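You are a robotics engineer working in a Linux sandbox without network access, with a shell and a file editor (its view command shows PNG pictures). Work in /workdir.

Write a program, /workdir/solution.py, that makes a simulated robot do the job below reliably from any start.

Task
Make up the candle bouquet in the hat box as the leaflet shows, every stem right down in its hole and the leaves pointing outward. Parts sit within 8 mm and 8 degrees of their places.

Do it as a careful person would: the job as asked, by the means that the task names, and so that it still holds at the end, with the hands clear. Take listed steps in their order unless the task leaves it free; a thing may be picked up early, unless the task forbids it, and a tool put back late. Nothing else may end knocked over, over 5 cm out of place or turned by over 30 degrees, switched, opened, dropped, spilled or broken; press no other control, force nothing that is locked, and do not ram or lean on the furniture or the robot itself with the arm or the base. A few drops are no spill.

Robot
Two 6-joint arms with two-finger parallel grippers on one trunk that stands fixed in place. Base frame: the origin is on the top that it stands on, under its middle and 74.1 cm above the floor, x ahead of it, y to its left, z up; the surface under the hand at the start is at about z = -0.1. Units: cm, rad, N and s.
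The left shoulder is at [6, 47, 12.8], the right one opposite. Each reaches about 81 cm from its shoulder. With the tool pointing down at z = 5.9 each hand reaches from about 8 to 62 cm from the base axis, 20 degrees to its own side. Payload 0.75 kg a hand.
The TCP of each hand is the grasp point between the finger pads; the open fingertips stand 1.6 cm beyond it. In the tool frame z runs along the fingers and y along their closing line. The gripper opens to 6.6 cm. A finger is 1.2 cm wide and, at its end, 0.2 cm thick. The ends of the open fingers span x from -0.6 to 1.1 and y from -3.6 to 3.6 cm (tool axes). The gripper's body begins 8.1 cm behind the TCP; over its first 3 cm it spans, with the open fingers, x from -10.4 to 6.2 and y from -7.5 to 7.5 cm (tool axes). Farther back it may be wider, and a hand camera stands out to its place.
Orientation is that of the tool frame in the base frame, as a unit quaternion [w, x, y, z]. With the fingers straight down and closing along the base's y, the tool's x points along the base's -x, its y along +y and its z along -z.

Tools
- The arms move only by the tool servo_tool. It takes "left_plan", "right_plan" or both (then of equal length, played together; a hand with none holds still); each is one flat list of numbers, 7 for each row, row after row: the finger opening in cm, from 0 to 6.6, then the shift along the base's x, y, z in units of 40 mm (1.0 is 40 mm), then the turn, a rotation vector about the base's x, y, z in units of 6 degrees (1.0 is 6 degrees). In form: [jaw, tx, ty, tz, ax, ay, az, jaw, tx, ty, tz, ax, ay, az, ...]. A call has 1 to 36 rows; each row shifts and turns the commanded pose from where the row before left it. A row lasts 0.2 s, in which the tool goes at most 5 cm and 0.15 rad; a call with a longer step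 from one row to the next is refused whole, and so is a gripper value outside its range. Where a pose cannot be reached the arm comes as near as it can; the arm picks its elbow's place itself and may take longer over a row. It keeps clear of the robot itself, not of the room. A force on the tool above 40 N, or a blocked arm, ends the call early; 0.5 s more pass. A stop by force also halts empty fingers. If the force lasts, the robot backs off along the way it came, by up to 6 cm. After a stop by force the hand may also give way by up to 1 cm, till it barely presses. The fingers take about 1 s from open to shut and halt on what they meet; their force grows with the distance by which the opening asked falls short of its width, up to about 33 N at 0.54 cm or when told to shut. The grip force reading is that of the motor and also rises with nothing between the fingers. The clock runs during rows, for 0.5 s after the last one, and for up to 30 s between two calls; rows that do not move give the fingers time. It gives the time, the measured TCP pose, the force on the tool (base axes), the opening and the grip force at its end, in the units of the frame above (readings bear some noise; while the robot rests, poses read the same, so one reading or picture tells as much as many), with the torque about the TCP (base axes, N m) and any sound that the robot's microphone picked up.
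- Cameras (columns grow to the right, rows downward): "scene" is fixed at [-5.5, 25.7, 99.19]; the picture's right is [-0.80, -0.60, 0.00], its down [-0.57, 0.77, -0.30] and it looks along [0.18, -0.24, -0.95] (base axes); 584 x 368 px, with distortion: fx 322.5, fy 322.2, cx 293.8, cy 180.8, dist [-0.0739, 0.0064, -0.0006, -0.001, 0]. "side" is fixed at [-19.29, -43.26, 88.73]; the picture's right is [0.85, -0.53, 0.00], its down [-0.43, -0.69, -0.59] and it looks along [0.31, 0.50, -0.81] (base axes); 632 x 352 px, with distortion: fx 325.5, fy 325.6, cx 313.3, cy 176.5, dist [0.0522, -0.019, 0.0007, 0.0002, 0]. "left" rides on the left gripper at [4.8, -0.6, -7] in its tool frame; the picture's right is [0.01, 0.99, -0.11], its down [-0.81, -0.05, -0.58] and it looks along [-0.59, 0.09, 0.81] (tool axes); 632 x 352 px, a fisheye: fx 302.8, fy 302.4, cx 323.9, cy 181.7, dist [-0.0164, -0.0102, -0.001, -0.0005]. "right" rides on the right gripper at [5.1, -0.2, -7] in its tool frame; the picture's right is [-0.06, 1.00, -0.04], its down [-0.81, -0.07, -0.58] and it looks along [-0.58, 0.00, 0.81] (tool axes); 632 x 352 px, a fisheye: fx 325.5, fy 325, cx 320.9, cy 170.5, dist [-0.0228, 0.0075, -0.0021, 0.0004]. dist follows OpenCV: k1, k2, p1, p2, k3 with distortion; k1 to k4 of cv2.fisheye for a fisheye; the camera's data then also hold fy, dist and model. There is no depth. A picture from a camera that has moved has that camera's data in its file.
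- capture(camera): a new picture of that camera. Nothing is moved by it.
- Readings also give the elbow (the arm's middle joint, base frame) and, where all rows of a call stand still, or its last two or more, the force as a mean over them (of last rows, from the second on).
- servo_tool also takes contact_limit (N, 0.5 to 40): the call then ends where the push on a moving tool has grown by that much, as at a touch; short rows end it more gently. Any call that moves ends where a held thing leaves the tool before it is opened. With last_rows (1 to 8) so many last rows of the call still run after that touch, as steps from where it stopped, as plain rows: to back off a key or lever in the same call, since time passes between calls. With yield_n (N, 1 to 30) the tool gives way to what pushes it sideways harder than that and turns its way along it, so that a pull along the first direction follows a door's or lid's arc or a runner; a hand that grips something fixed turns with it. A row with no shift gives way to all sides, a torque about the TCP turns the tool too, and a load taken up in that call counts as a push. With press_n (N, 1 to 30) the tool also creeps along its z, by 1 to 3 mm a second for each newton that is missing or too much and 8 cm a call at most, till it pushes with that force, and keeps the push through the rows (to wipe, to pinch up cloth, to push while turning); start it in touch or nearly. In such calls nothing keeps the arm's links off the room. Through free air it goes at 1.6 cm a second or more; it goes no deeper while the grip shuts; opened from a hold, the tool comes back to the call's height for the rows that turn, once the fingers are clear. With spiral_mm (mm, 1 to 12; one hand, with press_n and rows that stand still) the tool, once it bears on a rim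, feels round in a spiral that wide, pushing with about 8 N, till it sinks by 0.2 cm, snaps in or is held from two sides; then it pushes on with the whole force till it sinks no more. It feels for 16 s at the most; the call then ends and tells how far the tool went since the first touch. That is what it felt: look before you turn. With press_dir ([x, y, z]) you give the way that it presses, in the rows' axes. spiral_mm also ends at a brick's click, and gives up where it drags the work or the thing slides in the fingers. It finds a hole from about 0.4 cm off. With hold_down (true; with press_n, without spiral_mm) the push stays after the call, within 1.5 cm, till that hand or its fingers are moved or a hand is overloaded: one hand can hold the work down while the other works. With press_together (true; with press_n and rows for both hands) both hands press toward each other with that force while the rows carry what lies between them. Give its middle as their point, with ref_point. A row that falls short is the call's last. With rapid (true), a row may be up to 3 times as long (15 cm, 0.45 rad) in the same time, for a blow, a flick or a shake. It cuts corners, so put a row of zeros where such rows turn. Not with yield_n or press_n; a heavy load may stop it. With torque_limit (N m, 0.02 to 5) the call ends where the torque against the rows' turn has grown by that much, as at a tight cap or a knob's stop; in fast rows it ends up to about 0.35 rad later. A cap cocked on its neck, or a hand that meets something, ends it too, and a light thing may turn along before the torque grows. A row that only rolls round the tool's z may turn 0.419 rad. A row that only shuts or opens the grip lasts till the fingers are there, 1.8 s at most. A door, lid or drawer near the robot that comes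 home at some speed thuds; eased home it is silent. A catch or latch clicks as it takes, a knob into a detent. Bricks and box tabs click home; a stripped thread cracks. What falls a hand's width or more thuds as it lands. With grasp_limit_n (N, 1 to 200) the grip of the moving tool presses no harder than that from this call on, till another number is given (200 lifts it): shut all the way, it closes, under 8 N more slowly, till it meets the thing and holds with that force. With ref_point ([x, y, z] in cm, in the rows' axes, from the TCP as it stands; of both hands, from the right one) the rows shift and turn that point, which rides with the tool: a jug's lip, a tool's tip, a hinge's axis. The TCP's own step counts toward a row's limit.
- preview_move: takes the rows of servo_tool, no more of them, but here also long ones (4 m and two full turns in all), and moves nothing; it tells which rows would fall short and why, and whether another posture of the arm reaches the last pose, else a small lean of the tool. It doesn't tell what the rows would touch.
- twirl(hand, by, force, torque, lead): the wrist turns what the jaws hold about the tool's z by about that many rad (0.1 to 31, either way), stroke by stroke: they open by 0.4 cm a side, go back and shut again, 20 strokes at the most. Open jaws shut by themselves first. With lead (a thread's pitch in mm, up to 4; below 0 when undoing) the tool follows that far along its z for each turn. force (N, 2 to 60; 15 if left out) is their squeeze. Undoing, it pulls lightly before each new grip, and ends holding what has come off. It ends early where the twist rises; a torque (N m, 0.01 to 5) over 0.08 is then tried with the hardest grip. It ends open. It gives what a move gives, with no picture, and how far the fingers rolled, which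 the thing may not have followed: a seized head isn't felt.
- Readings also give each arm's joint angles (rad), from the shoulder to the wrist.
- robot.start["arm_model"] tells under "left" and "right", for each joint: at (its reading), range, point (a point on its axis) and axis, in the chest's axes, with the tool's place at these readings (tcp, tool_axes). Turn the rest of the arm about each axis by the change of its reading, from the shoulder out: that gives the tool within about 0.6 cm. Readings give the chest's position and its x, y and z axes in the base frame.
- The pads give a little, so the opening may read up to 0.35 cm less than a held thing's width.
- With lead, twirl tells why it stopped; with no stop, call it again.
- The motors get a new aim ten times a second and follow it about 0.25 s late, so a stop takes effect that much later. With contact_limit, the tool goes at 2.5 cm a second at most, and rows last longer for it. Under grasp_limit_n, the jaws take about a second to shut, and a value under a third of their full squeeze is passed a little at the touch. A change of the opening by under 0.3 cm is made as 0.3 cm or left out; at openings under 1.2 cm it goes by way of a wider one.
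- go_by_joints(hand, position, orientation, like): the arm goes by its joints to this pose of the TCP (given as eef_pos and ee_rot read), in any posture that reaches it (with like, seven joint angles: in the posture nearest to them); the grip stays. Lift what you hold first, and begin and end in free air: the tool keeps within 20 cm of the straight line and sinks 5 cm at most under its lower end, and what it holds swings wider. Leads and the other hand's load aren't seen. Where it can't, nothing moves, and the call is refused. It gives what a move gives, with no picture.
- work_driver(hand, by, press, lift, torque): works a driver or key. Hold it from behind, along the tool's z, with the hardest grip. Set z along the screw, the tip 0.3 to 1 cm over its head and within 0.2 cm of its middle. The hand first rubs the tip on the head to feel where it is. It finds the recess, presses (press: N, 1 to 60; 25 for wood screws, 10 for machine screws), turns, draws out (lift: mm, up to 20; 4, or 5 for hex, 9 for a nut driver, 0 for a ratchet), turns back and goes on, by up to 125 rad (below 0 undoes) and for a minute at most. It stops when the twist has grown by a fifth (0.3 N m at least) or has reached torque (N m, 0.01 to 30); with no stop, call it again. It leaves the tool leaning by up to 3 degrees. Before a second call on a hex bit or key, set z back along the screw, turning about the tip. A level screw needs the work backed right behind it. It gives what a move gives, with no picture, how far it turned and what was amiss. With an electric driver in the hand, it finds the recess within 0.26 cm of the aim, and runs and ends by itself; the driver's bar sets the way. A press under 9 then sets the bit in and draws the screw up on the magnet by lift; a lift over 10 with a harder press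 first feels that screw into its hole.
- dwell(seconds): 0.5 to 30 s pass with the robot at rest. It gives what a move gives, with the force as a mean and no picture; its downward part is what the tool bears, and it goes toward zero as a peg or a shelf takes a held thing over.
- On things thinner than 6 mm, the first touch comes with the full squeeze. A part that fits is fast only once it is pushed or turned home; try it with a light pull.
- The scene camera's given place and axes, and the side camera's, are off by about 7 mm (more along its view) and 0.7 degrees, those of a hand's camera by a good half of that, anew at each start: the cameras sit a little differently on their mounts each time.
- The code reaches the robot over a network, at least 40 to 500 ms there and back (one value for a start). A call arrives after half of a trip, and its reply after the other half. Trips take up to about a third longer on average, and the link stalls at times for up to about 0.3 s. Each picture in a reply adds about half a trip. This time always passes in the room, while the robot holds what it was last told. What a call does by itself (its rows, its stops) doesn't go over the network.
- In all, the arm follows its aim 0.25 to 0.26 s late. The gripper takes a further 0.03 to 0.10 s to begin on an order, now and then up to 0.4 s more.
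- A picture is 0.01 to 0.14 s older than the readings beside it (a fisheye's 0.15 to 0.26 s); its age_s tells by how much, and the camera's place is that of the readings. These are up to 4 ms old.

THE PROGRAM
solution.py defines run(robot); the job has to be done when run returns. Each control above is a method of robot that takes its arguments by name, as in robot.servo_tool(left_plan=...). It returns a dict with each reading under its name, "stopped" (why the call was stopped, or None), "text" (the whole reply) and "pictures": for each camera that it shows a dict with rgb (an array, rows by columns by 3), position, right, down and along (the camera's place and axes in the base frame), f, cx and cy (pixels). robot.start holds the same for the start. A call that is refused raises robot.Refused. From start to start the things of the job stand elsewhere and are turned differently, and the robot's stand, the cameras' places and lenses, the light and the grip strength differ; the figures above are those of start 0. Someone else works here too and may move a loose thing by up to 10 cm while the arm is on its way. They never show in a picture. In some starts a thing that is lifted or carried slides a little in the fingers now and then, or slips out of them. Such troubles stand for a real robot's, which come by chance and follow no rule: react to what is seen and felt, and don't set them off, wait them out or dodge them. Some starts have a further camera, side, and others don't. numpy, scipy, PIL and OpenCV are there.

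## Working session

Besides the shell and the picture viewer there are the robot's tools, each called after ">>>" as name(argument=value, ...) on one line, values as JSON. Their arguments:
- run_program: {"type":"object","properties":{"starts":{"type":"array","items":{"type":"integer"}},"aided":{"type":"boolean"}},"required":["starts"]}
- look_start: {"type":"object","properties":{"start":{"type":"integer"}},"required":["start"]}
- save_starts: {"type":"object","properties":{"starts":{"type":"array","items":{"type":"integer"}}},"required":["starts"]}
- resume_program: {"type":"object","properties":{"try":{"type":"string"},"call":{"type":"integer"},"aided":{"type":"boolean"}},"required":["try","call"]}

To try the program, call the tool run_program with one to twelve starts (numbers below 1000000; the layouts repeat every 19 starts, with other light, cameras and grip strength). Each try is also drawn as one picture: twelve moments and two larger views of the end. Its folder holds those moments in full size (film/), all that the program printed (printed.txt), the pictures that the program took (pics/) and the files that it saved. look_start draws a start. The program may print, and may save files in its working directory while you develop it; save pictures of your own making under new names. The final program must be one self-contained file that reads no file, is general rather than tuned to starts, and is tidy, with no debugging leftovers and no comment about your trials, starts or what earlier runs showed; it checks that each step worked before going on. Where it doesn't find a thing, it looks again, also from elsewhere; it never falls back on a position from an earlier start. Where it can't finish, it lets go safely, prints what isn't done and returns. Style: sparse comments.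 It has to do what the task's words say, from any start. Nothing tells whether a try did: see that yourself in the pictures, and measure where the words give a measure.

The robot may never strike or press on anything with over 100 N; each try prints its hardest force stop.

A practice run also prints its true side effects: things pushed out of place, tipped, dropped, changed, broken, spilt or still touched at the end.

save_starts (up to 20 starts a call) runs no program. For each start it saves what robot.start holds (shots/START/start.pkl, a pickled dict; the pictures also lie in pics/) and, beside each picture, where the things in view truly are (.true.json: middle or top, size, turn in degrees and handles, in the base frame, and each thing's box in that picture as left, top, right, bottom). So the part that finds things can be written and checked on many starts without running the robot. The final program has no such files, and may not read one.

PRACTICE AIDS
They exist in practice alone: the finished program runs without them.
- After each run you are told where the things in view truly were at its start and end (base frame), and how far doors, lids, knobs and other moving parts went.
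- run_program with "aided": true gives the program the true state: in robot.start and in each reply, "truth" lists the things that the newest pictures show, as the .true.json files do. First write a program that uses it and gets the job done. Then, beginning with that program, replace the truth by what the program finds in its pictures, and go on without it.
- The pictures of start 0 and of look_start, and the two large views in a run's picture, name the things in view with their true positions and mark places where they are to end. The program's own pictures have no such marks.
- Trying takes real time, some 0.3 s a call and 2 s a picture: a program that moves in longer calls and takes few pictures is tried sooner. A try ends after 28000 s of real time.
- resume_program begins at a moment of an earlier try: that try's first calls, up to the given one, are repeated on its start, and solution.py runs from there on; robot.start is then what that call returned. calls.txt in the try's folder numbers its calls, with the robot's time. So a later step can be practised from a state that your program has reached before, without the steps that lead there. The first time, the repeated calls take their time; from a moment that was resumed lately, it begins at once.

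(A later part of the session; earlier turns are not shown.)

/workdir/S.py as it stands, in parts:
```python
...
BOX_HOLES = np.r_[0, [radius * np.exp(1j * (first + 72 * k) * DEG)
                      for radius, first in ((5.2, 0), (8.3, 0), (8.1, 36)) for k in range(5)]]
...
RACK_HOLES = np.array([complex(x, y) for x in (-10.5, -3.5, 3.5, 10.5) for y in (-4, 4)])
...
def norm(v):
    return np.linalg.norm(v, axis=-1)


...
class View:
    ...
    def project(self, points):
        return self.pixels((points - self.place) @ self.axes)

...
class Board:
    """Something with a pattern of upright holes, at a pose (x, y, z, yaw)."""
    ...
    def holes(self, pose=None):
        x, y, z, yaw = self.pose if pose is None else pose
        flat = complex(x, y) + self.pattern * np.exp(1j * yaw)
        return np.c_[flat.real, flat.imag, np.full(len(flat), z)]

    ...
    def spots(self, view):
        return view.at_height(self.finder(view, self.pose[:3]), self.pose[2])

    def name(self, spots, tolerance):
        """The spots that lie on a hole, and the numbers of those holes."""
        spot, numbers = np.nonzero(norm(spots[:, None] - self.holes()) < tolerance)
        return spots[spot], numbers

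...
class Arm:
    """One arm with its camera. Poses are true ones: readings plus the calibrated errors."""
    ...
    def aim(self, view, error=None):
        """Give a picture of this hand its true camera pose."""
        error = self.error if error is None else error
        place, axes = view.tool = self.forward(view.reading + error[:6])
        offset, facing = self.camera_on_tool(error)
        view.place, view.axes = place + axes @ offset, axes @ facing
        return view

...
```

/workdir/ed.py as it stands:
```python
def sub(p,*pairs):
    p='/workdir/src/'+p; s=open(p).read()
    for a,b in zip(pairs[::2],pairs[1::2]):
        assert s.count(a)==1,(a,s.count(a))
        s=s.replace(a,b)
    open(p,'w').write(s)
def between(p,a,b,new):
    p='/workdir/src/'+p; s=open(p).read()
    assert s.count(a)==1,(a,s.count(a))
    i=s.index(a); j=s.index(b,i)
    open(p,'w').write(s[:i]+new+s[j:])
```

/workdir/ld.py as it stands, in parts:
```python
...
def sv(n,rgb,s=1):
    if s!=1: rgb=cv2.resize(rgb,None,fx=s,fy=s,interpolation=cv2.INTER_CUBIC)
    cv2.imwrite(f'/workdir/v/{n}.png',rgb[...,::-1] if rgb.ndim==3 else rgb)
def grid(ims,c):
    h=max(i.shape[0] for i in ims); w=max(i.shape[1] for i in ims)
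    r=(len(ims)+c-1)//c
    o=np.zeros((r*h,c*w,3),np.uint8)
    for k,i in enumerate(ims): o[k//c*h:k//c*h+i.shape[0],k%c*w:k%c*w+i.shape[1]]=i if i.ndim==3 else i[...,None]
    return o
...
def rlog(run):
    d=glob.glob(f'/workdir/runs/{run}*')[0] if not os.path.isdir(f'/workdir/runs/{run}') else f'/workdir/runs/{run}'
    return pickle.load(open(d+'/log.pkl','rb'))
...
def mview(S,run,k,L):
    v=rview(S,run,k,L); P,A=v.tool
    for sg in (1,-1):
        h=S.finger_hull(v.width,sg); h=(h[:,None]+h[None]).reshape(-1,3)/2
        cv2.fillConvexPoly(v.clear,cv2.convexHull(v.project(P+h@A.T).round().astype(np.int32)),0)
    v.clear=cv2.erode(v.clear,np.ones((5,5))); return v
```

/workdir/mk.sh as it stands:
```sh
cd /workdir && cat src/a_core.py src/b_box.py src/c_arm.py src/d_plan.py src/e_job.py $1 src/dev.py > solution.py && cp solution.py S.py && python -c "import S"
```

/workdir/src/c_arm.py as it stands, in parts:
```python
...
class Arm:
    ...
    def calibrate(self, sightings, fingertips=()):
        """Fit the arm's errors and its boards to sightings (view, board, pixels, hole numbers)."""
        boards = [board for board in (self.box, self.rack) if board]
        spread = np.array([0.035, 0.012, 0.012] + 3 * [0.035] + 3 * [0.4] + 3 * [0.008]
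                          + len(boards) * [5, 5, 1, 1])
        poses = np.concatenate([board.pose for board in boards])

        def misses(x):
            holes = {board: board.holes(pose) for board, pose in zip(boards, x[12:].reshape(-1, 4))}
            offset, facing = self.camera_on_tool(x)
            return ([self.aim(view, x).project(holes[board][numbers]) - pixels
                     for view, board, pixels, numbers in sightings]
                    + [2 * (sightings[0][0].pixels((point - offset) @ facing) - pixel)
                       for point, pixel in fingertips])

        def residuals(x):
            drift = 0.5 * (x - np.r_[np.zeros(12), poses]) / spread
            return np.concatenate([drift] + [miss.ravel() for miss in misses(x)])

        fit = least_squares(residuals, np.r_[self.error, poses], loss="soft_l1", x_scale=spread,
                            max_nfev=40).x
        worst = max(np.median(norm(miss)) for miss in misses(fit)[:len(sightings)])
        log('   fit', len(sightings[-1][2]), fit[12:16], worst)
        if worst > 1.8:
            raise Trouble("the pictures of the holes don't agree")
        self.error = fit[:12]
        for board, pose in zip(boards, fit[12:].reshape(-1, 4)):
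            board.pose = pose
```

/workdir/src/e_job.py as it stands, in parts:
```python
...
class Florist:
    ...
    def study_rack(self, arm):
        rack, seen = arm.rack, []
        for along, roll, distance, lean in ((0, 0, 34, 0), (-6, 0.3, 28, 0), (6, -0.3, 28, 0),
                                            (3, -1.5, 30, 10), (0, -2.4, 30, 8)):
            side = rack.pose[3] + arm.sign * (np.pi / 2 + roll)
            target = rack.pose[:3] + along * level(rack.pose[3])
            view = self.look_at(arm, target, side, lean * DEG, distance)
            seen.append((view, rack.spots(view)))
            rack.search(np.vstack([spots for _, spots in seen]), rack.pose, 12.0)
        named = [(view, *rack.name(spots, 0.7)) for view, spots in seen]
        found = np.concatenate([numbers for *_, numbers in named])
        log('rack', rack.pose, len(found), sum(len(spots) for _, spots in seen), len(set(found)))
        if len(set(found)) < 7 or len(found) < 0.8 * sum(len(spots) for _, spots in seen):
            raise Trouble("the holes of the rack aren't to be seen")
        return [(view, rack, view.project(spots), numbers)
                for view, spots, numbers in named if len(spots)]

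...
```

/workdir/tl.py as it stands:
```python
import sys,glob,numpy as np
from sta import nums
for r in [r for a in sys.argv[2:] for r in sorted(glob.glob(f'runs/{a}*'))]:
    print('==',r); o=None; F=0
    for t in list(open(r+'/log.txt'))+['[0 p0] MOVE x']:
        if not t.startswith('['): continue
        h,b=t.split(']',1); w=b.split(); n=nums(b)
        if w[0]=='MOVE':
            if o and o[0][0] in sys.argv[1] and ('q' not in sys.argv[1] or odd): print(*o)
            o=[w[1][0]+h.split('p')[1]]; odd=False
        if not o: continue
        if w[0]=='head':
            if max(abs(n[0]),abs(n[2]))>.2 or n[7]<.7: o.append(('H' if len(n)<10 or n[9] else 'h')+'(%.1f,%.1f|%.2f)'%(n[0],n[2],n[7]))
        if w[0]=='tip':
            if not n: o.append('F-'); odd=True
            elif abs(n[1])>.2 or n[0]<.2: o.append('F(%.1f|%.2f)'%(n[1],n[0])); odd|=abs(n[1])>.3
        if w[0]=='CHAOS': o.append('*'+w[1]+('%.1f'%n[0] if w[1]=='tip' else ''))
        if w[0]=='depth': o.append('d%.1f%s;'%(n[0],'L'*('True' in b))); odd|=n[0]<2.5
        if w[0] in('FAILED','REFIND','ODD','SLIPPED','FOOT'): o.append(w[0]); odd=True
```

```bash
cd /workdir && grep -H "  fit " runs/01[5-9]*/log.txt runs/02*/log.txt | awk '{print $NF, $1, $2}' | sort -rn | head -8; cat > tv.py <<'E'
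import S,sys
from S import *
from ld import *
run,side=sys.argv[1:3]; L=rlog(run)
t=[t for t in L['obj'] if t[0]=='cal' and t[2][0]==side][0]; _,err,bp,rp=t[2][:4]
class Rb: start=L['start']
arm=Arm(Rb,side); arm.error=err; ims=[]
for i,k in enumerate([r[0] for r in L['views'] if r[1]==side and r[0]<=t[1]][-13:]):
    v=arm.aim(mview(S,run,k,L)); B=Board(BOX_HOLES,3.4,foam_holes,bp) if i<8 else Board(RACK_HOLES,3,wood_holes,rp)
    al=B.spots(v); sp,n=B.name(al,.7); print(k,len(al),n,norm(v.project(sp)-v.project(B.holes()[n])).round(1))
    if i>=8:
        im=v.rgb.astype(np.uint8).copy()
        for p in v.project(al): cv2.circle(im,tuple(p.round().astype(int)),8,(0,255,255),1)
        ims.append(im)
sv('a',grid(ims,2))
E
python tv.py 020_start1010 left
```

```text
1.38 runs/017_start31/log.txt:[59 p29]
1.28 runs/020_start1010/log.txt:[30 p14]
1.15 runs/017_start31/log.txt:[49 p24]
0.97 runs/017_start31/log.txt:[49 p24]
0.93 runs/017_start23/log.txt:[59 p29]
0.85 runs/017_start31/log.txt:[47 p23]
0.83 runs/024_start2013/log.txt:[45 p22]
0.83 runs/024_start2003/log.txt:[59 p29]
2 14 [13  8  3  4 14  0  2  5  7 10  1 11 15  6] [0.5 0.3 0.3 0.3 0.4 0.2 0.3 0.1 0.2 0.3 0.5 0.3 0.2 0.4]
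3 16 [13  8  9  3  4 12 14  0  2  5  7 10  1 11 15  6] [0.2 0.2 0.2 0.1 0.1 0.2 0.5 0.4 0.6 0.5 0.8 0.1 0.4 0.4 1.  0.2]
4 9 [12 14  0  2  5  1 11 15  6] [0.4 0.3 0.4 0.4 1.  0.5 0.6 0.4 0.5]
5 12 [13  8  3  4 12  0  2  5  7  1 11 15] [0.4 0.8 0.1 0.4 0.2 0.  0.9 0.3 1.  0.3 0.9 0.2]
6 10 [13  3  4 14  0  2  5  1 11 15] [0.8 0.8 0.2 0.3 0.1 0.6 0.2 0.4 0.4 0.8]
7 10 [13  8  3  4 12 14  0  2  5 11] [0.5 0.3 0.4 0.5 0.2 0.6 0.5 0.3 0.7 0.5]
8 12 [13  9  3  4 12 14  0  2  5  1 15  6] [0.3 0.6 0.4 0.3 0.2 0.3 0.2 0.2 0.5 0.3 0.2 0.2]
9 14 [13  9  3  4 14  0  2  5  7 10  1 11 15  6] [0.1 0.5 0.1 0.3 0.5 0.4 0.1 0.3 0.3 0.4 0.2 0.2 0.1 0.2]
10 4 [0 2 4 6] [1.  2.  1.5 0.7]
11 3 [5 4 7] [0.4 0.5 0.7]
12 4 [3 2 4 6] [0.7 0.4 0.2 0.4]
13 5 [0 3 5 4 6] [0.3 0.6 0.6 0.5 0.7]
14 7 [1 0 3 2 5 4 7] [0.1 0.8 0.1 0.3 0.4 0.6 0.4]
```

```bash
cd /workdir && python - <<'E'
from ed import *
sub('c_arm.py','worst > 1.8','worst > 3')
sub('e_job.py','len(found) < 0.8 *','len(found) < 0.7 *')
E
sh mk.sh; cp -r src old/src_025; python -c "print([(n,n%19) for n in (3005,3006,3010,3014,3015,3017,3019,3004,3011,3024)])"
```

```text
[(3005, 3), (3006, 4), (3010, 8), (3014, 12), (3015, 13), (3017, 15), (3019, 17), (3004, 2), (3011, 9), (3024, 3)]
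```

>>> run_program(starts=[1998,2008,3005,3006,3010,3014,3015,3017,3019,3004,3011,3024])

```text
start 1998: the program ran to its end; ended at 932 s after 593 calls; force stops 0; side effects: none; picture: runs/025_start1998/film.png
truly, at the start (base frame, cm): hat box middle [18.5, -6.0, 3.1], turned -89.0 degrees; wax leaf middle [-2.7, 27.0, 4.7], turned -169.0 degrees; wax leaf middle [-1.2, 19.1, 4.7], turned -169.0 degrees; wax leaf middle [4.1, 28.3, 4.7], turned -169.0 degrees; wax leaf middle [-0.5, -23.3, 4.7], turned 179.0 degrees; wax leaf middle [-0.6, -31.3, 4.7], turned 179.0 degrees; stem rosebud middle [7.6, 20.9, 5.7], turned 101.0 degrees; stem rosebud middle [13.1, 30.1, 5.7], turned 154.0 degrees; stem rosebud middle [8.6, -23.6, 5.7], turned 159.0 degrees; stem rosebud middle [8.6, -31.5, 5.7], turned -112.0 degrees; stem rosebud middle [15.6, -23.7, 5.7], turned -53.0 degrees; stem rose middle [14.7, 22.3, 6.8], turned 89.0 degrees; stem rose middle [20.0, 31.5, 6.8], turned 174.0 degrees; stem rose middle [21.3, 23.6, 6.8], turned -170.0 degrees; stem rose middle [15.4, -31.6, 6.8], turned -112.0 degrees; stem rose middle [22.4, -31.8, 6.8], turned -59.0 degrees
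truly, at the end (base frame, cm): hat box middle [18.4, -5.9, 3.1], turned -89.0 degrees; wax leaf middle [21.4, 4.0, 6.9], turned 75.0 degrees; wax leaf middle [9.9, 0.0, 6.9], turned 149.0 degrees; wax leaf middle [21.8, -15.8, 6.9], turned -70.0 degrees; wax leaf middle [-16.5, -27.1, 4.7], turned -85.0 degrees; wax leaf middle [28.8, -5.8, 6.9], turned 1.0 degrees; stem rosebud middle [15.8, 1.7, 7.9], turned 124.0 degrees; stem rosebud middle [24.9, -1.2, 7.9], turned -134.0 degrees; stem rosebud middle [25.2, -10.6, 7.9], turned -171.0 degrees; stem rosebud middle [10.4, -6.0, 7.9], turned -150.0 degrees; stem rosebud middle [16.1, -13.7, 7.9], turned -64.0 degrees; stem rose middle [14.3, -2.8, 9.0], turned 132.0 degrees; stem rose middle [23.8, -5.8, 9.0], turned -151.0 degrees; stem rose middle [20.0, -0.8, 9.0], turned 118.0 degrees; stem rose middle [20.1, -11.0, 9.0], turned 154.0 degrees; stem rose middle [14.1, -9.1, 9.0], turned -22.0 degrees
A leaf isn't to be seen in its hole.
Every stem is in its hole.

start 2008: the program ran to its end; ended at 1058 s after 573 calls; force stops 0; side effects: none; picture: runs/025_start2008/film.png
truly, at the start (base frame, cm): hat box middle [18.0, -0.4, 2.9], turned -83.0 degrees; wax leaf middle [1.9, 27.7, 4.6], turned -177.0 degrees; wax leaf middle [2.4, 19.7, 4.6], turned -177.0 degrees; wax leaf middle [8.9, 28.1, 4.6], turned -177.0 degrees; wax leaf middle [4.2, -20.5, 4.6], turned 177.0 degrees; wax leaf middle [3.8, -28.5, 4.6], turned 177.0 degrees; stem rosebud middle [11.6, 20.3, 5.5], turned 93.0 degrees; stem rosebud middle [17.9, 28.5, 5.5], turned 179.0 degrees; stem rosebud middle [13.3, -20.8, 5.5], turned 167.0 degrees; stem rosebud middle [12.8, -29.0, 5.5], turned -114.0 degrees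; stem rosebud middle [20.2, -21.4, 5.5], turned -57.0 degrees; stem rose middle [18.6, 20.7, 6.6], turned 93.0 degrees; stem rose middle [25.0, 28.8, 6.6], turned 175.0 degrees; stem rose middle [25.3, 21.1, 6.6], turned -161.0 degrees; stem rose middle [19.8, -29.3, 6.6], turned -114.0 degrees; stem rose middle [26.8, -29.8, 6.6], turned -53.0 degrees
truly, at the end (base frame, cm): hat box middle [17.9, -0.3, 2.9], turned -83.0 degrees; wax leaf middle [22.3, -9.7, 6.8], turned -65.0 degrees; wax leaf middle [10.4, -7.5, 6.8], turned -134.0 degrees; wax leaf middle [28.2, 0.9, 6.8], turned 6.0 degrees; wax leaf middle [8.8, 4.6, 6.8], turned 154.0 degrees; wax leaf middle [19.9, 9.9, 6.8], turned 78.0 degrees; stem rosebud middle [14.6, 7.1, 7.7], turned 101.0 degrees; stem rosebud middle [23.9, 5.1, 7.7], turned 8.0 degrees; stem rosebud middle [10.0, -1.3, 7.7], turned 102.0 degrees; stem rosebud middle [24.9, -4.2, 7.7], turned 101.0 degrees; stem rosebud middle [16.3, -8.4, 7.7], turned -34.0 degrees; stem rose middle [13.5, 2.1, 8.8], turned 137.0 degrees; stem rose middle [22.9, 0.3, 8.8], turned 45.0 degrees; stem rose middle [19.0, 4.9, 8.8], turned 140.0 degrees; stem rose middle [20.1, -4.9, 8.8], turned -132.0 degrees; stem rose middle [14.0, -4.0, 8.8], turned -51.0 degrees
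Every stem is in its hole.

start 3005: the program ran to its end; ended at 950 s after 606 calls; force stops 0; side effects: none; picture: runs/025_start3005/film.png
truly, at the start (base frame, cm): hat box middle [18.5, -6.0, 3.1], turned -89.0 degrees; wax leaf middle [-2.7, 27.0, 4.7], turned -169.0 degrees; wax leaf middle [-1.2, 19.1, 4.7], turned -169.0 degrees; wax leaf middle [4.1, 28.3, 4.7], turned -169.0 degrees; wax leaf middle [-0.5, -23.3, 4.7], turned 179.0 degrees; wax leaf middle [-0.6, -31.3, 4.7], turned 179.0 degrees; stem rosebud middle [7.6, 20.9, 5.7], turned 101.0 degrees; stem rosebud middle [13.1, 30.1, 5.7], turned 154.0 degrees; stem rosebud middle [8.6, -23.6, 5.7], turned 159.0 degrees; stem rosebud middle [8.6, -31.4, 5.7], turned -112.0 degrees; stem rosebud middle [15.6, -23.7, 5.7], turned -53.0 degrees; stem rose middle [14.7, 22.3, 6.8], turned 89.0 degrees; stem rose middle [20.0, 31.5, 6.8], turned 174.0 degrees; stem rose middle [21.3, 23.6, 6.8], turned -170.0 degrees; stem rose middle [15.4, -31.6, 6.8], turned -112.0 degrees; stem rose middle [22.4, -31.8, 6.8], turned -59.0 degrees
truly, at the end (base frame, cm): hat box middle [18.5, -6.0, 3.1], turned -90.0 degrees; wax leaf middle [21.6, 3.9, 6.9], turned 74.0 degrees; wax leaf middle [10.0, 0.0, 6.9], turned 145.0 degrees; wax leaf middle [28.8, -6.1, 6.9], turned 0.0 degrees; wax leaf middle [10.0, -12.1, 6.9], turned -146.0 degrees; wax leaf middle [21.8, -15.9, 6.9], turned -70.0 degrees; stem rosebud middle [15.9, 1.7, 7.9], turned 124.0 degrees; stem rosebud middle [24.9, -1.4, 7.9], turned -135.0 degrees; stem rosebud middle [25.0, -10.9, 7.9], turned -85.0 degrees; stem rosebud middle [16.0, -13.9, 7.9], turned 83.0 degrees; stem rosebud middle [10.2, -6.1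, 7.9], turned -128.0 degrees; stem rose middle [14.1, -2.9, 9.0], turned 132.0 degrees; stem rose middle [23.5, -6.1, 9.0], turned -17.0 degrees; stem rose middle [20.0, -1.0, 9.0], turned 117.0 degrees; stem rose middle [20.2, -11.1, 9.0], turned 88.0 degrees; stem rose middle [14.4, -9.0, 9.0], turned -172.0 degrees
Every stem is in its hole.

start 3006: the program ran to its end; ended at 1040 s after 568 calls; force stops 0; side effects: none; picture: runs/025_start3006/film.png
truly, at the start (base frame, cm): hat box middle [19.5, -5.0, 2.7], turned -86.0 degrees; wax leaf middle [7.2, 26.9, 4.3], turned 171.0 degrees; wax leaf middle [6.0, 19.0, 4.3], turned 171.0 degrees; wax leaf middle [14.1, 25.9, 4.3], turned 171.0 degrees; wax leaf middle [-0.2, -24.2, 4.3], turned 175.0 degrees; wax leaf middle [-0.9, -32.2, 4.3], turned 175.0 degrees; stem rosebud middle [14.9, 17.6, 5.3], turned 81.0 degrees; stem rosebud middle [23.1, 24.4, 5.3], turned 134.0 degrees; stem rosebud middle [8.8, -25.2, 5.3], turned -119.0 degrees; stem rosebud middle [8.0, -33.0, 5.3], turned -116.0 degrees; stem rosebud middle [15.9, -25.7, 5.3], turned -34.0 degrees; stem rose middle [21.8, 16.5, 6.4], turned 81.0 degrees; stem rose middle [30.1, 23.6, 6.4], turned 134.0 degrees; stem rose middle [28.9, 15.4, 6.4], turned -172.0 degrees; stem rose middle [15.0, -33.5, 6.4], turned -90.0 degrees; stem rose middle [22.0, -34.4, 6.4], turned -44.0 degrees
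truly, at the end (base frame, cm): hat box middle [19.4, -5.0, 2.7], turned -86.0 degrees; wax leaf middle [29.8, -4.4, 6.6], turned 3.0 degrees; wax leaf middle [21.9, 5.1, 6.6], turned 77.0 degrees; wax leaf middle [10.6, 0.4, 6.6], turned 152.0 degrees; wax leaf middle [11.5, -11.8, 6.6], turned -137.0 degrees; wax leaf middle [23.3, -14.7, 6.5], turned -69.0 degrees; stem rosebud middle [16.5, 2.5, 7.5], turned 83.0 degrees; stem rosebud middle [25.5, 0.2, 7.5], turned 52.0 degrees; stem rosebud middle [26.2, -9.3, 7.5], turned 37.0 degrees; stem rosebud middle [17.6, -12.9, 7.5], turned 25.0 degrees; stem rosebud middle [11.2, -5.6, 7.5], turned -161.0 degrees; stem rose middle [24.5, -4.7, 8.6], turned 4.0 degrees; stem rose middle [20.6, -0.1, 8.6], turned 68.0 degrees; stem rose middle [15.1, -2.4, 8.6], turned -151.0 degrees; stem rose middle [15.3, -8.5, 8.6], turned 46.0 degrees; stem rose middle [21.3, -9.7, 8.6], turned -119.0 degrees
Every stem is in its hole.

start 3010: the program ran to its end; ended at 896 s after 597 calls; force stops 0; side effects: none; picture: runs/025_start3010/film.png
truly, at the start (base frame, cm): hat box middle [20.0, -1.5, 3.1], turned -115.0 degrees; wax leaf middle [2.0, 27.9, 4.7], turned -178.0 degrees; wax leaf middle [2.3, 19.9, 4.7], turned -178.0 degrees; wax leaf middle [9.0, 28.2, 4.7], turned -178.0 degrees; wax leaf middle [-0.1, -21.8, 4.7], turned 169.0 degrees; wax leaf middle [-1.6, -29.6, 4.7], turned 169.0 degrees; stem rosebud middle [11.5, 20.3, 5.7], turned 105.0 degrees; stem rosebud middle [18.1, 28.5, 5.7], turned 106.0 degrees; stem rosebud middle [8.8, -23.6, 5.7], turned 151.0 degrees; stem rosebud middle [7.4, -31.3, 5.7], turned -83.0 degrees; stem rosebud middle [15.6, -24.9, 5.7],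 turned -60.0 degrees; stem rose middle [18.5, 20.7, 6.8], turned 92.0 degrees; stem rose middle [25.1, 29.0, 6.8], turned 145.0 degrees; stem rose middle [25.3, 20.9, 6.8], turned -162.0 degrees; stem rose middle [14.0, -32.6, 6.8], turned -108.0 degrees; stem rose middle [21.0, -34.0, 6.8], turned -69.0 degrees
truly, at the end (base frame, cm): hat box middle [20.0, -1.7, 3.1], turned -115.0 degrees; wax leaf middle [18.7, -12.0, 6.9], turned -99.0 degrees; wax leaf middle [9.8, -3.6, 6.9], turned -170.0 degrees; wax leaf middle [27.0, 6.0, 6.9], turned 49.0 degrees; wax leaf middle [14.9, 7.4, 6.9], turned 122.0 degrees; wax leaf middle [29.5, -5.9, 6.9], turned -23.0 degrees; stem rosebud middle [28.0, -0.1, 7.9], turned 7.0 degrees; stem rosebud middle [20.9, 6.3, 7.9], turned -23.0 degrees; stem rosebud middle [23.9, -8.6, 7.9], turned 131.0 degrees; stem rosebud middle [14.5, -7.7, 7.9], turned 34.0 degrees; stem rosebud middle [12.5, 1.7, 7.9], turned 168.0 degrees; stem rose middle [17.6, 2.8, 9.0], turned 75.0 degrees; stem rose middle [14.8, -2.7, 9.0], turned -160.0 degrees; stem rose middle [23.7, 2.2, 9.0], turned 124.0 degrees; stem rose middle [19.3, -6.7, 9.0], turned 123.0 degrees; stem rose middle [24.6, -3.8, 9.0], turned -113.0 degrees
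Every stem is in its hole.

start 3014: the program ran to its end; ended at 943 s after 565 calls; force stops 0; side effects: none; picture: runs/025_start3014/film.png
truly, at the start (base frame, cm): hat box middle [17.1, 4.5, 2.6], turned -82.0 degrees; wax leaf middle [-4.4, 29.2, 4.3], turned -175.0 degrees; wax leaf middle [-3.7, 21.2, 4.3], turned -175.0 degrees; wax leaf middle [2.6, 29.8, 4.3], turned -175.0 degrees; wax leaf middle [-1.5, -22.4, 4.3], turned -177.0 degrees; wax leaf middle [-1.2, -30.4, 4.3], turned -178.0 degrees; stem rosebud middle [5.5, 22.1, 5.2], turned 83.0 degrees; stem rosebud middle [11.7, 30.7, 5.2], turned 148.0 degrees; stem rosebud middle [7.5, -22.0, 5.2], turned -146.0 degrees; stem rosebud middle [7.7, -30.1, 5.2], turned -135.0 degrees; stem rosebud middle [14.7, -21.9, 5.2], turned -28.0 degrees; stem rose middle [12.5, 22.7, 6.3], turned 113.0 degrees; stem rose middle [18.7, 31.4, 6.3], turned 148.0 degrees; stem rose middle [19.3, 23.4, 6.3], turned -159.0 degrees; stem rose middle [14.7, -29.9, 6.3], turned -109.0 degrees; stem rose middle [21.8, -29.9, 6.3], turned -54.0 degrees
truly, at the end (base frame, cm): hat box middle [17.1, 4.4, 2.6], turned -82.0 degrees; wax leaf middle [21.7, -4.9, 6.5], turned -62.0 degrees; wax leaf middle [8.0, 9.4, 6.5], turned 151.0 degrees; wax leaf middle [19.0, 14.6, 6.5], turned 81.0 degrees; wax leaf middle [9.6, -2.7, 6.5], turned -137.0 degrees; wax leaf middle [27.4, 5.8, 6.5], turned 6.0 degrees; stem rosebud middle [23.0, 9.9, 7.4], turned 31.0 degrees; stem rosebud middle [13.7, 11.6, 7.4], turned 5.0 degrees; stem rosebud middle [9.2, 3.3, 7.4], turned 130.0 degrees; stem rosebud middle [24.3, 0.4, 7.4], turned 136.0 degrees; stem rosebud middle [15.6, -3.6, 7.4],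 turned -26.0 degrees; stem rose middle [18.1, 9.3, 8.5], turned 52.0 degrees; stem rose middle [12.7, 7.0, 8.5], turned -36.0 degrees; stem rose middle [22.4, 5.1, 8.5], turned 83.0 degrees; stem rose middle [19.3, -0.2, 8.5], turned 100.0 degrees; stem rose middle [13.4, 0.7, 8.5], turned 3.0 degrees
Every stem is in its hole.

start 3015: the program ran to its end; ended at 894 s after 621 calls; force stops 0; side effects: none; picture: runs/025_start3015/film.png
truly, at the start (base frame, cm): hat box middle [18.0, -0.4, 2.9], turned -83.0 degrees; wax leaf middle [1.9, 27.7, 4.6], turned -177.0 degrees; wax leaf middle [2.4, 19.7, 4.6], turned -177.0 degrees; wax leaf middle [8.9, 28.1, 4.6], turned -177.0 degrees; wax leaf middle [4.2, -20.5, 4.6], turned 177.0 degrees; wax leaf middle [3.8, -28.5, 4.6], turned 177.0 degrees; stem rosebud middle [11.6, 20.3, 5.5], turned 93.0 degrees; stem rosebud middle [17.9, 28.5, 5.5], turned 179.0 degrees; stem rosebud middle [13.3, -20.8, 5.5], turned 167.0 degrees; stem rosebud middle [12.8, -29.0, 5.5], turned -114.0 degrees; stem rosebud middle [20.2, -21.4, 5.5], turned -57.0 degrees; stem rose middle [18.6, 20.7, 6.6], turned 93.0 degrees; stem rose middle [25.0, 28.8, 6.6], turned 175.0 degrees; stem rose middle [25.3, 21.1, 6.6], turned -161.0 degrees; stem rose middle [19.8, -29.3, 6.6], turned -114.0 degrees; stem rose middle [26.8, -29.8, 6.6], turned -53.0 degrees
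truly, at the end (base frame, cm): hat box middle [17.9, -0.5, 2.9], turned -83.0 degrees; wax leaf middle [22.3, -9.9, 6.8], turned -62.0 degrees; wax leaf middle [10.3, -7.6, 6.8], turned -135.0 degrees; wax leaf middle [28.2, 0.8, 6.8], turned 10.0 degrees; wax leaf middle [8.7, 4.4, 6.8], turned 154.0 degrees; wax leaf middle [19.9, 9.7, 6.8], turned 78.0 degrees; stem rosebud middle [23.8, 5.1, 7.7], turned 28.0 degrees; stem rosebud middle [14.4, 6.9, 7.7], turned 81.0 degrees; stem rosebud middle [9.9, -1.5, 7.7], turned 103.0 degrees; stem rosebud middle [25.0, -4.3, 7.7], turned -156.0 degrees; stem rosebud middle [16.2, -8.6, 7.7], turned -30.0 degrees; stem rose middle [18.8, 4.7, 8.8], turned 34.0 degrees; stem rose middle [22.8, 0.1, 8.8], turned 50.0 degrees; stem rose middle [13.2, 2.1, 8.8], turned -134.0 degrees; stem rose middle [14.0, -4.2, 8.8], turned 157.0 degrees; stem rose middle [20.1, -5.4, 8.8], turned 20.0 degrees
Every stem is in its hole.

start 3017: the program ran to its end; ended at 912 s after 595 calls; force stops 0; side effects: none; picture: runs/025_start3017/film.png
truly, at the start (base frame, cm): hat box middle [21.4, 3.4, 2.8], turned -80.0 degrees; wax leaf middle [-0.1, 28.9, 4.4], turned -165.0 degrees; wax leaf middle [1.9, 21.2, 4.4], turned -165.0 degrees; wax leaf middle [6.7, 30.7, 4.4], turned -165.0 degrees; wax leaf middle [3.4, -20.6, 4.4], turned -172.0 degrees; wax leaf middle [4.6, -28.5, 4.4], turned -172.0 degrees; stem rosebud middle [10.8, 23.6, 5.4], turned 105.0 degrees; stem rosebud middle [15.5, 33.1, 5.4], turned 158.0 degrees; stem rosebud middle [12.6, -19.4, 5.4], turned -114.0 degrees; stem rosebud middle [13.4, -27.2, 5.4], turned -125.0 degrees; stem rosebud middle [19.3, -18.4, 5.4], turned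 -50.0 degrees; stem rose middle [17.4, 25.3, 6.5], turned 75.0 degrees; stem rose middle [22.2, 34.9, 6.5], turned 158.0 degrees; stem rose middle [24.4, 26.9, 6.5], turned 174.0 degrees; stem rose middle [20.4, -26.2, 6.5], turned -103.0 degrees; stem rose middle [27.4, -25.4, 6.5], turned -50.0 degrees
truly, at the end (base frame, cm): hat box middle [21.2, 3.3, 2.8], turned -80.0 degrees; wax leaf middle [22.6, 13.6, 6.6], turned 82.0 degrees; wax leaf middle [11.9, 7.8, 6.6], turned 155.0 degrees; wax leaf middle [31.5, 5.1, 6.6], turned 10.0 degrees; wax leaf middle [14.0, -4.1, 6.6], turned -136.0 degrees; wax leaf middle [26.4, -5.7, 6.6], turned -55.0 degrees; stem rosebud middle [26.8, 9.2, 7.6], turned 1.0 degrees; stem rosebud middle [17.4, 10.6, 7.6], turned -51.0 degrees; stem rosebud middle [20.1, -4.9, 7.6], turned -113.0 degrees; stem rosebud middle [13.3, 1.7, 7.6], turned 86.0 degrees; stem rosebud middle [28.7, -0.3, 7.6], turned 37.0 degrees; stem rose middle [22.0, 8.6, 8.7], turned 8.0 degrees; stem rose middle [16.6, 5.7, 8.7], turned -33.0 degrees; stem rose middle [26.2, 4.3, 8.7], turned 52.0 degrees; stem rose middle [23.7, -1.4, 8.7], turned -43.0 degrees; stem rose middle [17.6, -0.6, 8.7], turned -41.0 degrees
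Every stem is in its hole.

start 3019: the program ran to its end; ended at 1015 s after 573 calls; force stops 0; side effects: none; picture: runs/025_start3019/film.png
truly, at the start (base frame, cm): hat box middle [18.0, -2.9, 3.0], turned -104.0 degrees; wax leaf middle [1.8, 29.2, 4.6], turned 171.0 degrees; wax leaf middle [0.6, 21.3, 4.6], turned 171.0 degrees; wax leaf middle [8.8, 28.1, 4.6], turned 171.0 degrees; wax leaf middle [0.1, -21.7, 4.6], turned 174.0 degrees; wax leaf middle [-0.7, -29.7, 4.6], turned 174.0 degrees; stem rosebud middle [9.4, 19.8, 5.6], turned 112.0 degrees; stem rosebud middle [17.8, 26.8, 5.6], turned 134.0 degrees; stem rosebud middle [9.1, -22.6, 5.6], turned -173.0 degrees; stem rosebud middle [8.5, -30.7, 5.6], turned -174.0 degrees; stem rosebud middle [16.1, -23.5, 5.6], turned -64.0 degrees; stem rose middle [16.6, 18.9, 6.7], turned 62.0 degrees; stem rose middle [24.7, 25.7, 6.7], turned 134.0 degrees; stem rose middle [23.3, 17.8, 6.7], turned 164.0 degrees; stem rose middle [15.2, -31.4, 6.7], turned -106.0 degrees; stem rose middle [22.1, -32.2, 6.7], turned -64.0 degrees
truly, at the end (base frame, cm): hat box middle [17.8, -2.8, 3.0], turned -104.0 degrees; wax leaf middle [27.9, -5.4, 6.8], turned -14.0 degrees; wax leaf middle [23.3, 6.0, 6.8], turned 61.0 degrees; wax leaf middle [11.1, 5.1, 6.8], turned 133.0 degrees; wax leaf middle [8.1, -6.6, 6.8], turned -161.0 degrees; wax leaf middle [18.4, -13.2, 6.8], turned -89.0 degrees; stem rosebud middle [17.3, 5.2, 7.8], turned 110.0 degrees; stem rosebud middle [25.2, 0.1, 7.8], turned -29.0 degrees; stem rosebud middle [23.1, -9.0, 7.8], turned -87.0 degrees; stem rosebud middle [13.4, -9.8, 7.8], turned 10.0 degrees; stem rosebud middle [9.9, -0.7, 7.8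], turned -147.0 degrees; stem rose middle [14.6, 1.1, 8.9], turned 66.0 degrees; stem rose middle [12.8, -4.7, 8.9], turned -148.0 degrees; stem rose middle [20.6, 1.7, 8.9], turned 97.0 degrees; stem rose middle [18.1, -7.9, 8.9], turned 84.0 degrees; stem rose middle [22.7, -4.0, 8.9], turned -58.0 degrees
Every stem is in its hole.

start 3004: the program ran to its end; ended at 901 s after 589 calls; force stops 0; side effects: none; picture: runs/025_start3004/film.png
truly, at the start (base frame, cm): hat box middle [20.5, 3.2, 3.0], turned -60.0 degrees; wax leaf middle [1.2, 26.4, 4.7], turned -177.0 degrees; wax leaf middle [1.7, 18.4, 4.7], turned -177.0 degrees; wax leaf middle [8.2, 26.8, 4.7], turned -177.0 degrees; wax leaf middle [2.9, -22.7, 4.7], turned -171.0 degrees; wax leaf middle [4.1, -30.6, 4.7], turned -171.0 degrees; stem rosebud middle [10.9, 19.0, 5.6], turned 93.0 degrees; stem rosebud middle [17.3, 27.4, 5.6], turned -160.0 degrees; stem rosebud middle [11.8, -21.2, 5.6], turned -155.0 degrees; stem rosebud middle [13.0, -29.2, 5.6], turned -102.0 degrees; stem rosebud middle [18.8, -20.4, 5.6], turned -49.0 degrees; stem rose middle [17.9, 19.5, 6.7], turned 93.0 degrees; stem rose middle [24.3, 27.9, 6.7], turned 146.0 degrees; stem rose middle [24.6, 19.9, 6.7], turned -161.0 degrees; stem rose middle [19.9, -28.2, 6.7], turned -102.0 degrees; stem rose middle [27.0, -27.0, 6.7], turned -18.0 degrees
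truly, at the end (base frame, cm): hat box middle [20.3, 2.9, 3.0], turned -61.0 degrees; wax leaf middle [15.9, -6.6, 6.9], turned -115.0 degrees; wax leaf middle [9.9, 4.0, 6.9], turned 176.0 degrees; wax leaf middle [29.4, 7.8, 6.9], turned 27.0 degrees; wax leaf middle [27.8, -4.3, 6.9], turned -46.0 degrees; wax leaf middle [18.1, 13.0, 6.9], turned 104.0 degrees; stem rosebud middle [14.4, 8.5, 7.8], turned 123.0 degrees; stem rosebud middle [23.7, 10.2, 7.8], turned -143.0 degrees; stem rosebud middle [28.3, 1.7, 7.8], turned -65.0 degrees; stem rosebud middle [21.7, -5.2, 7.8], turned 154.0 degrees; stem rosebud middle [13.1, -1.1, 7.8], turned -89.0 degrees; stem rose middle [19.3, 7.8, 8.9], turned 57.0 degrees; stem rose middle [15.0, 3.4, 8.9], turned -178.0 degrees; stem rose middle [25.0, 5.4, 8.9], turned 105.0 degrees; stem rose middle [18.0, -2.0, 8.9], turned -31.0 degrees; stem rose middle [23.9, -0.6, 8.9], turned 81.0 degrees
Every stem is in its hole.

start 3011: the program ran to its end; ended at 927 s after 559 calls; force stops 0; side effects: none; picture: runs/025_start3011/film.png
truly, at the start (base frame, cm): hat box middle [16.2, -4.6, 2.4], turned -97.0 degrees; wax leaf middle [1.1, 26.1, 4.1], turned -179.0 degrees; wax leaf middle [1.2, 18.1, 4.1], turned -179.0 degrees; wax leaf middle [8.1, 26.2, 4.1], turned -179.0 degrees; wax leaf middle [-0.7, -21.5, 4.1], turned 178.0 degrees; wax leaf middle [-0.9, -29.5, 4.1], turned 178.0 degrees; stem rosebud middle [10.4, 18.3, 5.0], turned 86.0 degrees; stem rosebud middle [17.2, 26.2, 5.0], turned 144.0 degrees; stem rosebud middle [8.4, -21.8, 5.0], turned 159.0 degrees; stem rosebud middle [8.1, -29.7, 5.0], turned -113.0 degrees; stem rosebud middle [15.4, -22.0, 5.0], turned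 -60.0 degrees; stem rose middle [17.2, 18.3, 6.1], turned 90.0 degrees; stem rose middle [24.3, 26.4, 6.1], turned 144.0 degrees; stem rose middle [24.2, 18.4, 6.1], turned -163.0 degrees; stem rose middle [15.1, -29.9, 6.1], turned -113.0 degrees; stem rose middle [22.1, -30.2, 6.1], turned -60.0 degrees
truly, at the end (base frame, cm): hat box middle [16.1, -4.6, 2.4], turned -98.0 degrees; wax leaf middle [20.5, 4.8, 6.3], turned 68.0 degrees; wax leaf middle [7.0, -9.4, 6.3], turned -155.0 degrees; wax leaf middle [8.6, 2.6, 6.3], turned 137.0 degrees; wax leaf middle [26.4, -5.9, 6.3], turned -7.0 degrees; wax leaf middle [18.0, -14.8, 6.3], turned -80.0 degrees; stem rosebud middle [14.7, 3.3, 7.2], turned 82.0 degrees; stem rosebud middle [23.2, -0.8, 7.2], turned 98.0 degrees; stem rosebud middle [8.1, -3.5, 7.2], turned 66.0 degrees; stem rosebud middle [12.7, -11.9, 7.2], turned 28.0 degrees; stem rosebud middle [22.1, -10.3, 7.2], turned 2.0 degrees; stem rose middle [18.5, 0.1, 8.3], turned 50.0 degrees; stem rose middle [11.4, -7.0, 8.3], turned 172.0 degrees; stem rose middle [12.4, -0.9, 8.3], turned -162.0 degrees; stem rose middle [17.2, -9.8, 8.3], turned 83.0 degrees; stem rose middle [21.5, -5.3, 8.3], turned 98.0 degrees
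Every stem is in its hole.

start 3024: the program ran to its end; ended at 923 s after 588 calls; force stops 0; side effects: none; picture: runs/025_start3024/film.png
truly, at the start (base frame, cm): hat box middle [18.5, -6.0, 3.1], turned -89.0 degrees; wax leaf middle [-2.7, 27.0, 4.7], turned -169.0 degrees; wax leaf middle [-1.2, 19.1, 4.7], turned -169.0 degrees; wax leaf middle [4.1, 28.3, 4.7], turned -169.0 degrees; wax leaf middle [-0.5, -23.3, 4.7], turned 179.0 degrees; wax leaf middle [-0.6, -31.3, 4.7], turned 179.0 degrees; stem rosebud middle [7.6, 20.9, 5.7], turned 101.0 degrees; stem rosebud middle [13.1, 30.1, 5.7], turned 154.0 degrees; stem rosebud middle [8.6, -23.6, 5.7], turned 159.0 degrees; stem rosebud middle [8.6, -31.4, 5.7], turned -112.0 degrees; stem rosebud middle [15.6, -23.7, 5.7], turned -53.0 degrees; stem rose middle [14.7, 22.3, 6.8], turned 89.0 degrees; stem rose middle [20.0, 31.5, 6.8], turned 174.0 degrees; stem rose middle [21.3, 23.6, 6.8], turned -170.0 degrees; stem rose middle [15.4, -31.6, 6.8], turned -112.0 degrees; stem rose middle [22.4, -31.8, 6.8], turned -59.0 degrees
truly, at the end (base frame, cm): hat box middle [18.4, -5.9, 3.1], turned -89.0 degrees; wax leaf middle [21.5, 4.0, 6.9], turned 74.0 degrees; wax leaf middle [9.9, 0.0, 6.9], turned 148.0 degrees; wax leaf middle [28.8, -5.9, 6.9], turned 0.0 degrees; wax leaf middle [10.1, -12.2, 6.9], turned -140.0 degrees; wax leaf middle [21.6, -15.8, 6.9], turned -74.0 degrees; stem rosebud middle [15.7, 1.7, 7.9], turned 124.0 degrees; stem rosebud middle [24.8, -1.1, 7.9], turned -134.0 degrees; stem rosebud middle [24.9, -10.7, 7.9], turned 165.0 degrees; stem rosebud middle [16.0, -13.8, 7.9], turned 26.0 degrees; stem rosebud middle [10.2, -6.0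, 7.9], turned -127.0 degrees; stem rose middle [14.1, -2.8, 9.0], turned 130.0 degrees; stem rose middle [23.7, -5.7, 9.0], turned -150.0 degrees; stem rose middle [19.9, -0.8, 9.0], turned 117.0 degrees; stem rose middle [20.0, -10.8, 9.0], turned 89.0 degrees; stem rose middle [14.1, -9.1, 9.0], turned -171.0 degrees
Every stem is in its hole.
```

```bash
cd /workdir && ls && wc -l src/*.py && cat runs/025_start1998/printed.txt | head -30 && python tl.py lwrbq 025 | head -150
```

```text
S.py
cal.pkl
cam0.py
ed.py
fin.sh
final.py
lay.py
ld.py
mk.sh
old
pics
runs
shots
solution.py
src
sta.py
start0
t1.py
t2.py
tb.py
tc.py
tc2.py
tc3.py
tcmd.py
tf.py
th.py
tk.py
tk2.py
tl.py
tm.py
tn.py
tp.py
tq.py
tr.py
ts.py
tt.py
tv.py
tw.py
v
views.pkl
  232 src/a_core.py
  286 src/b_box.py
  293 src/c_arm.py
   33 src/chaos.py
  102 src/d_plan.py
   56 src/dev.py
  460 src/e_job.py
 1462 total
A leaf isn't to be seen in its hole.
Every stem is in its hole.
== runs/025_start1998
l29 ODD SLIPPED
l36 FAILED
r106 H(-0.1,-0.4|0.70) F(-0.3|0.34) d3.3;
== runs/025_start2008
l45 d0.0; d3.4L;
== runs/025_start3004
== runs/025_start3005
== runs/025_start3006
l55 h(0.1,0.6|0.72) d2.1;
== runs/025_start3010
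l63 h(0.1,0.3|0.86) d2.2;
b121 h(-0.0,-0.0|0.55) F(0.0|0.03) d-0.0; h(-0.0,-0.0|0.68) h(0.0,0.0|0.62) d3.2;
== runs/025_start3011
== runs/025_start3014
l56 F(0.5|0.47) d3.1;
== runs/025_start3015
l64 h(0.1,0.3|0.69) d0.2; d3.3;
== runs/025_start3017
l64 d1.9;
w75 H(-0.1,-0.9|0.61) F(1.3|0.34) F(1.5|0.40) H(-0.1,-0.3|0.88) d2.7;
== runs/025_start3019
r85 H(-0.0,-0.2|0.66) F(0.3|0.43) d3.1;
== runs/025_start3024
r100 H(-0.1,-0.6|0.74) F(0.3|0.51) d3.2;
r107 d0.1; d3.4;
```

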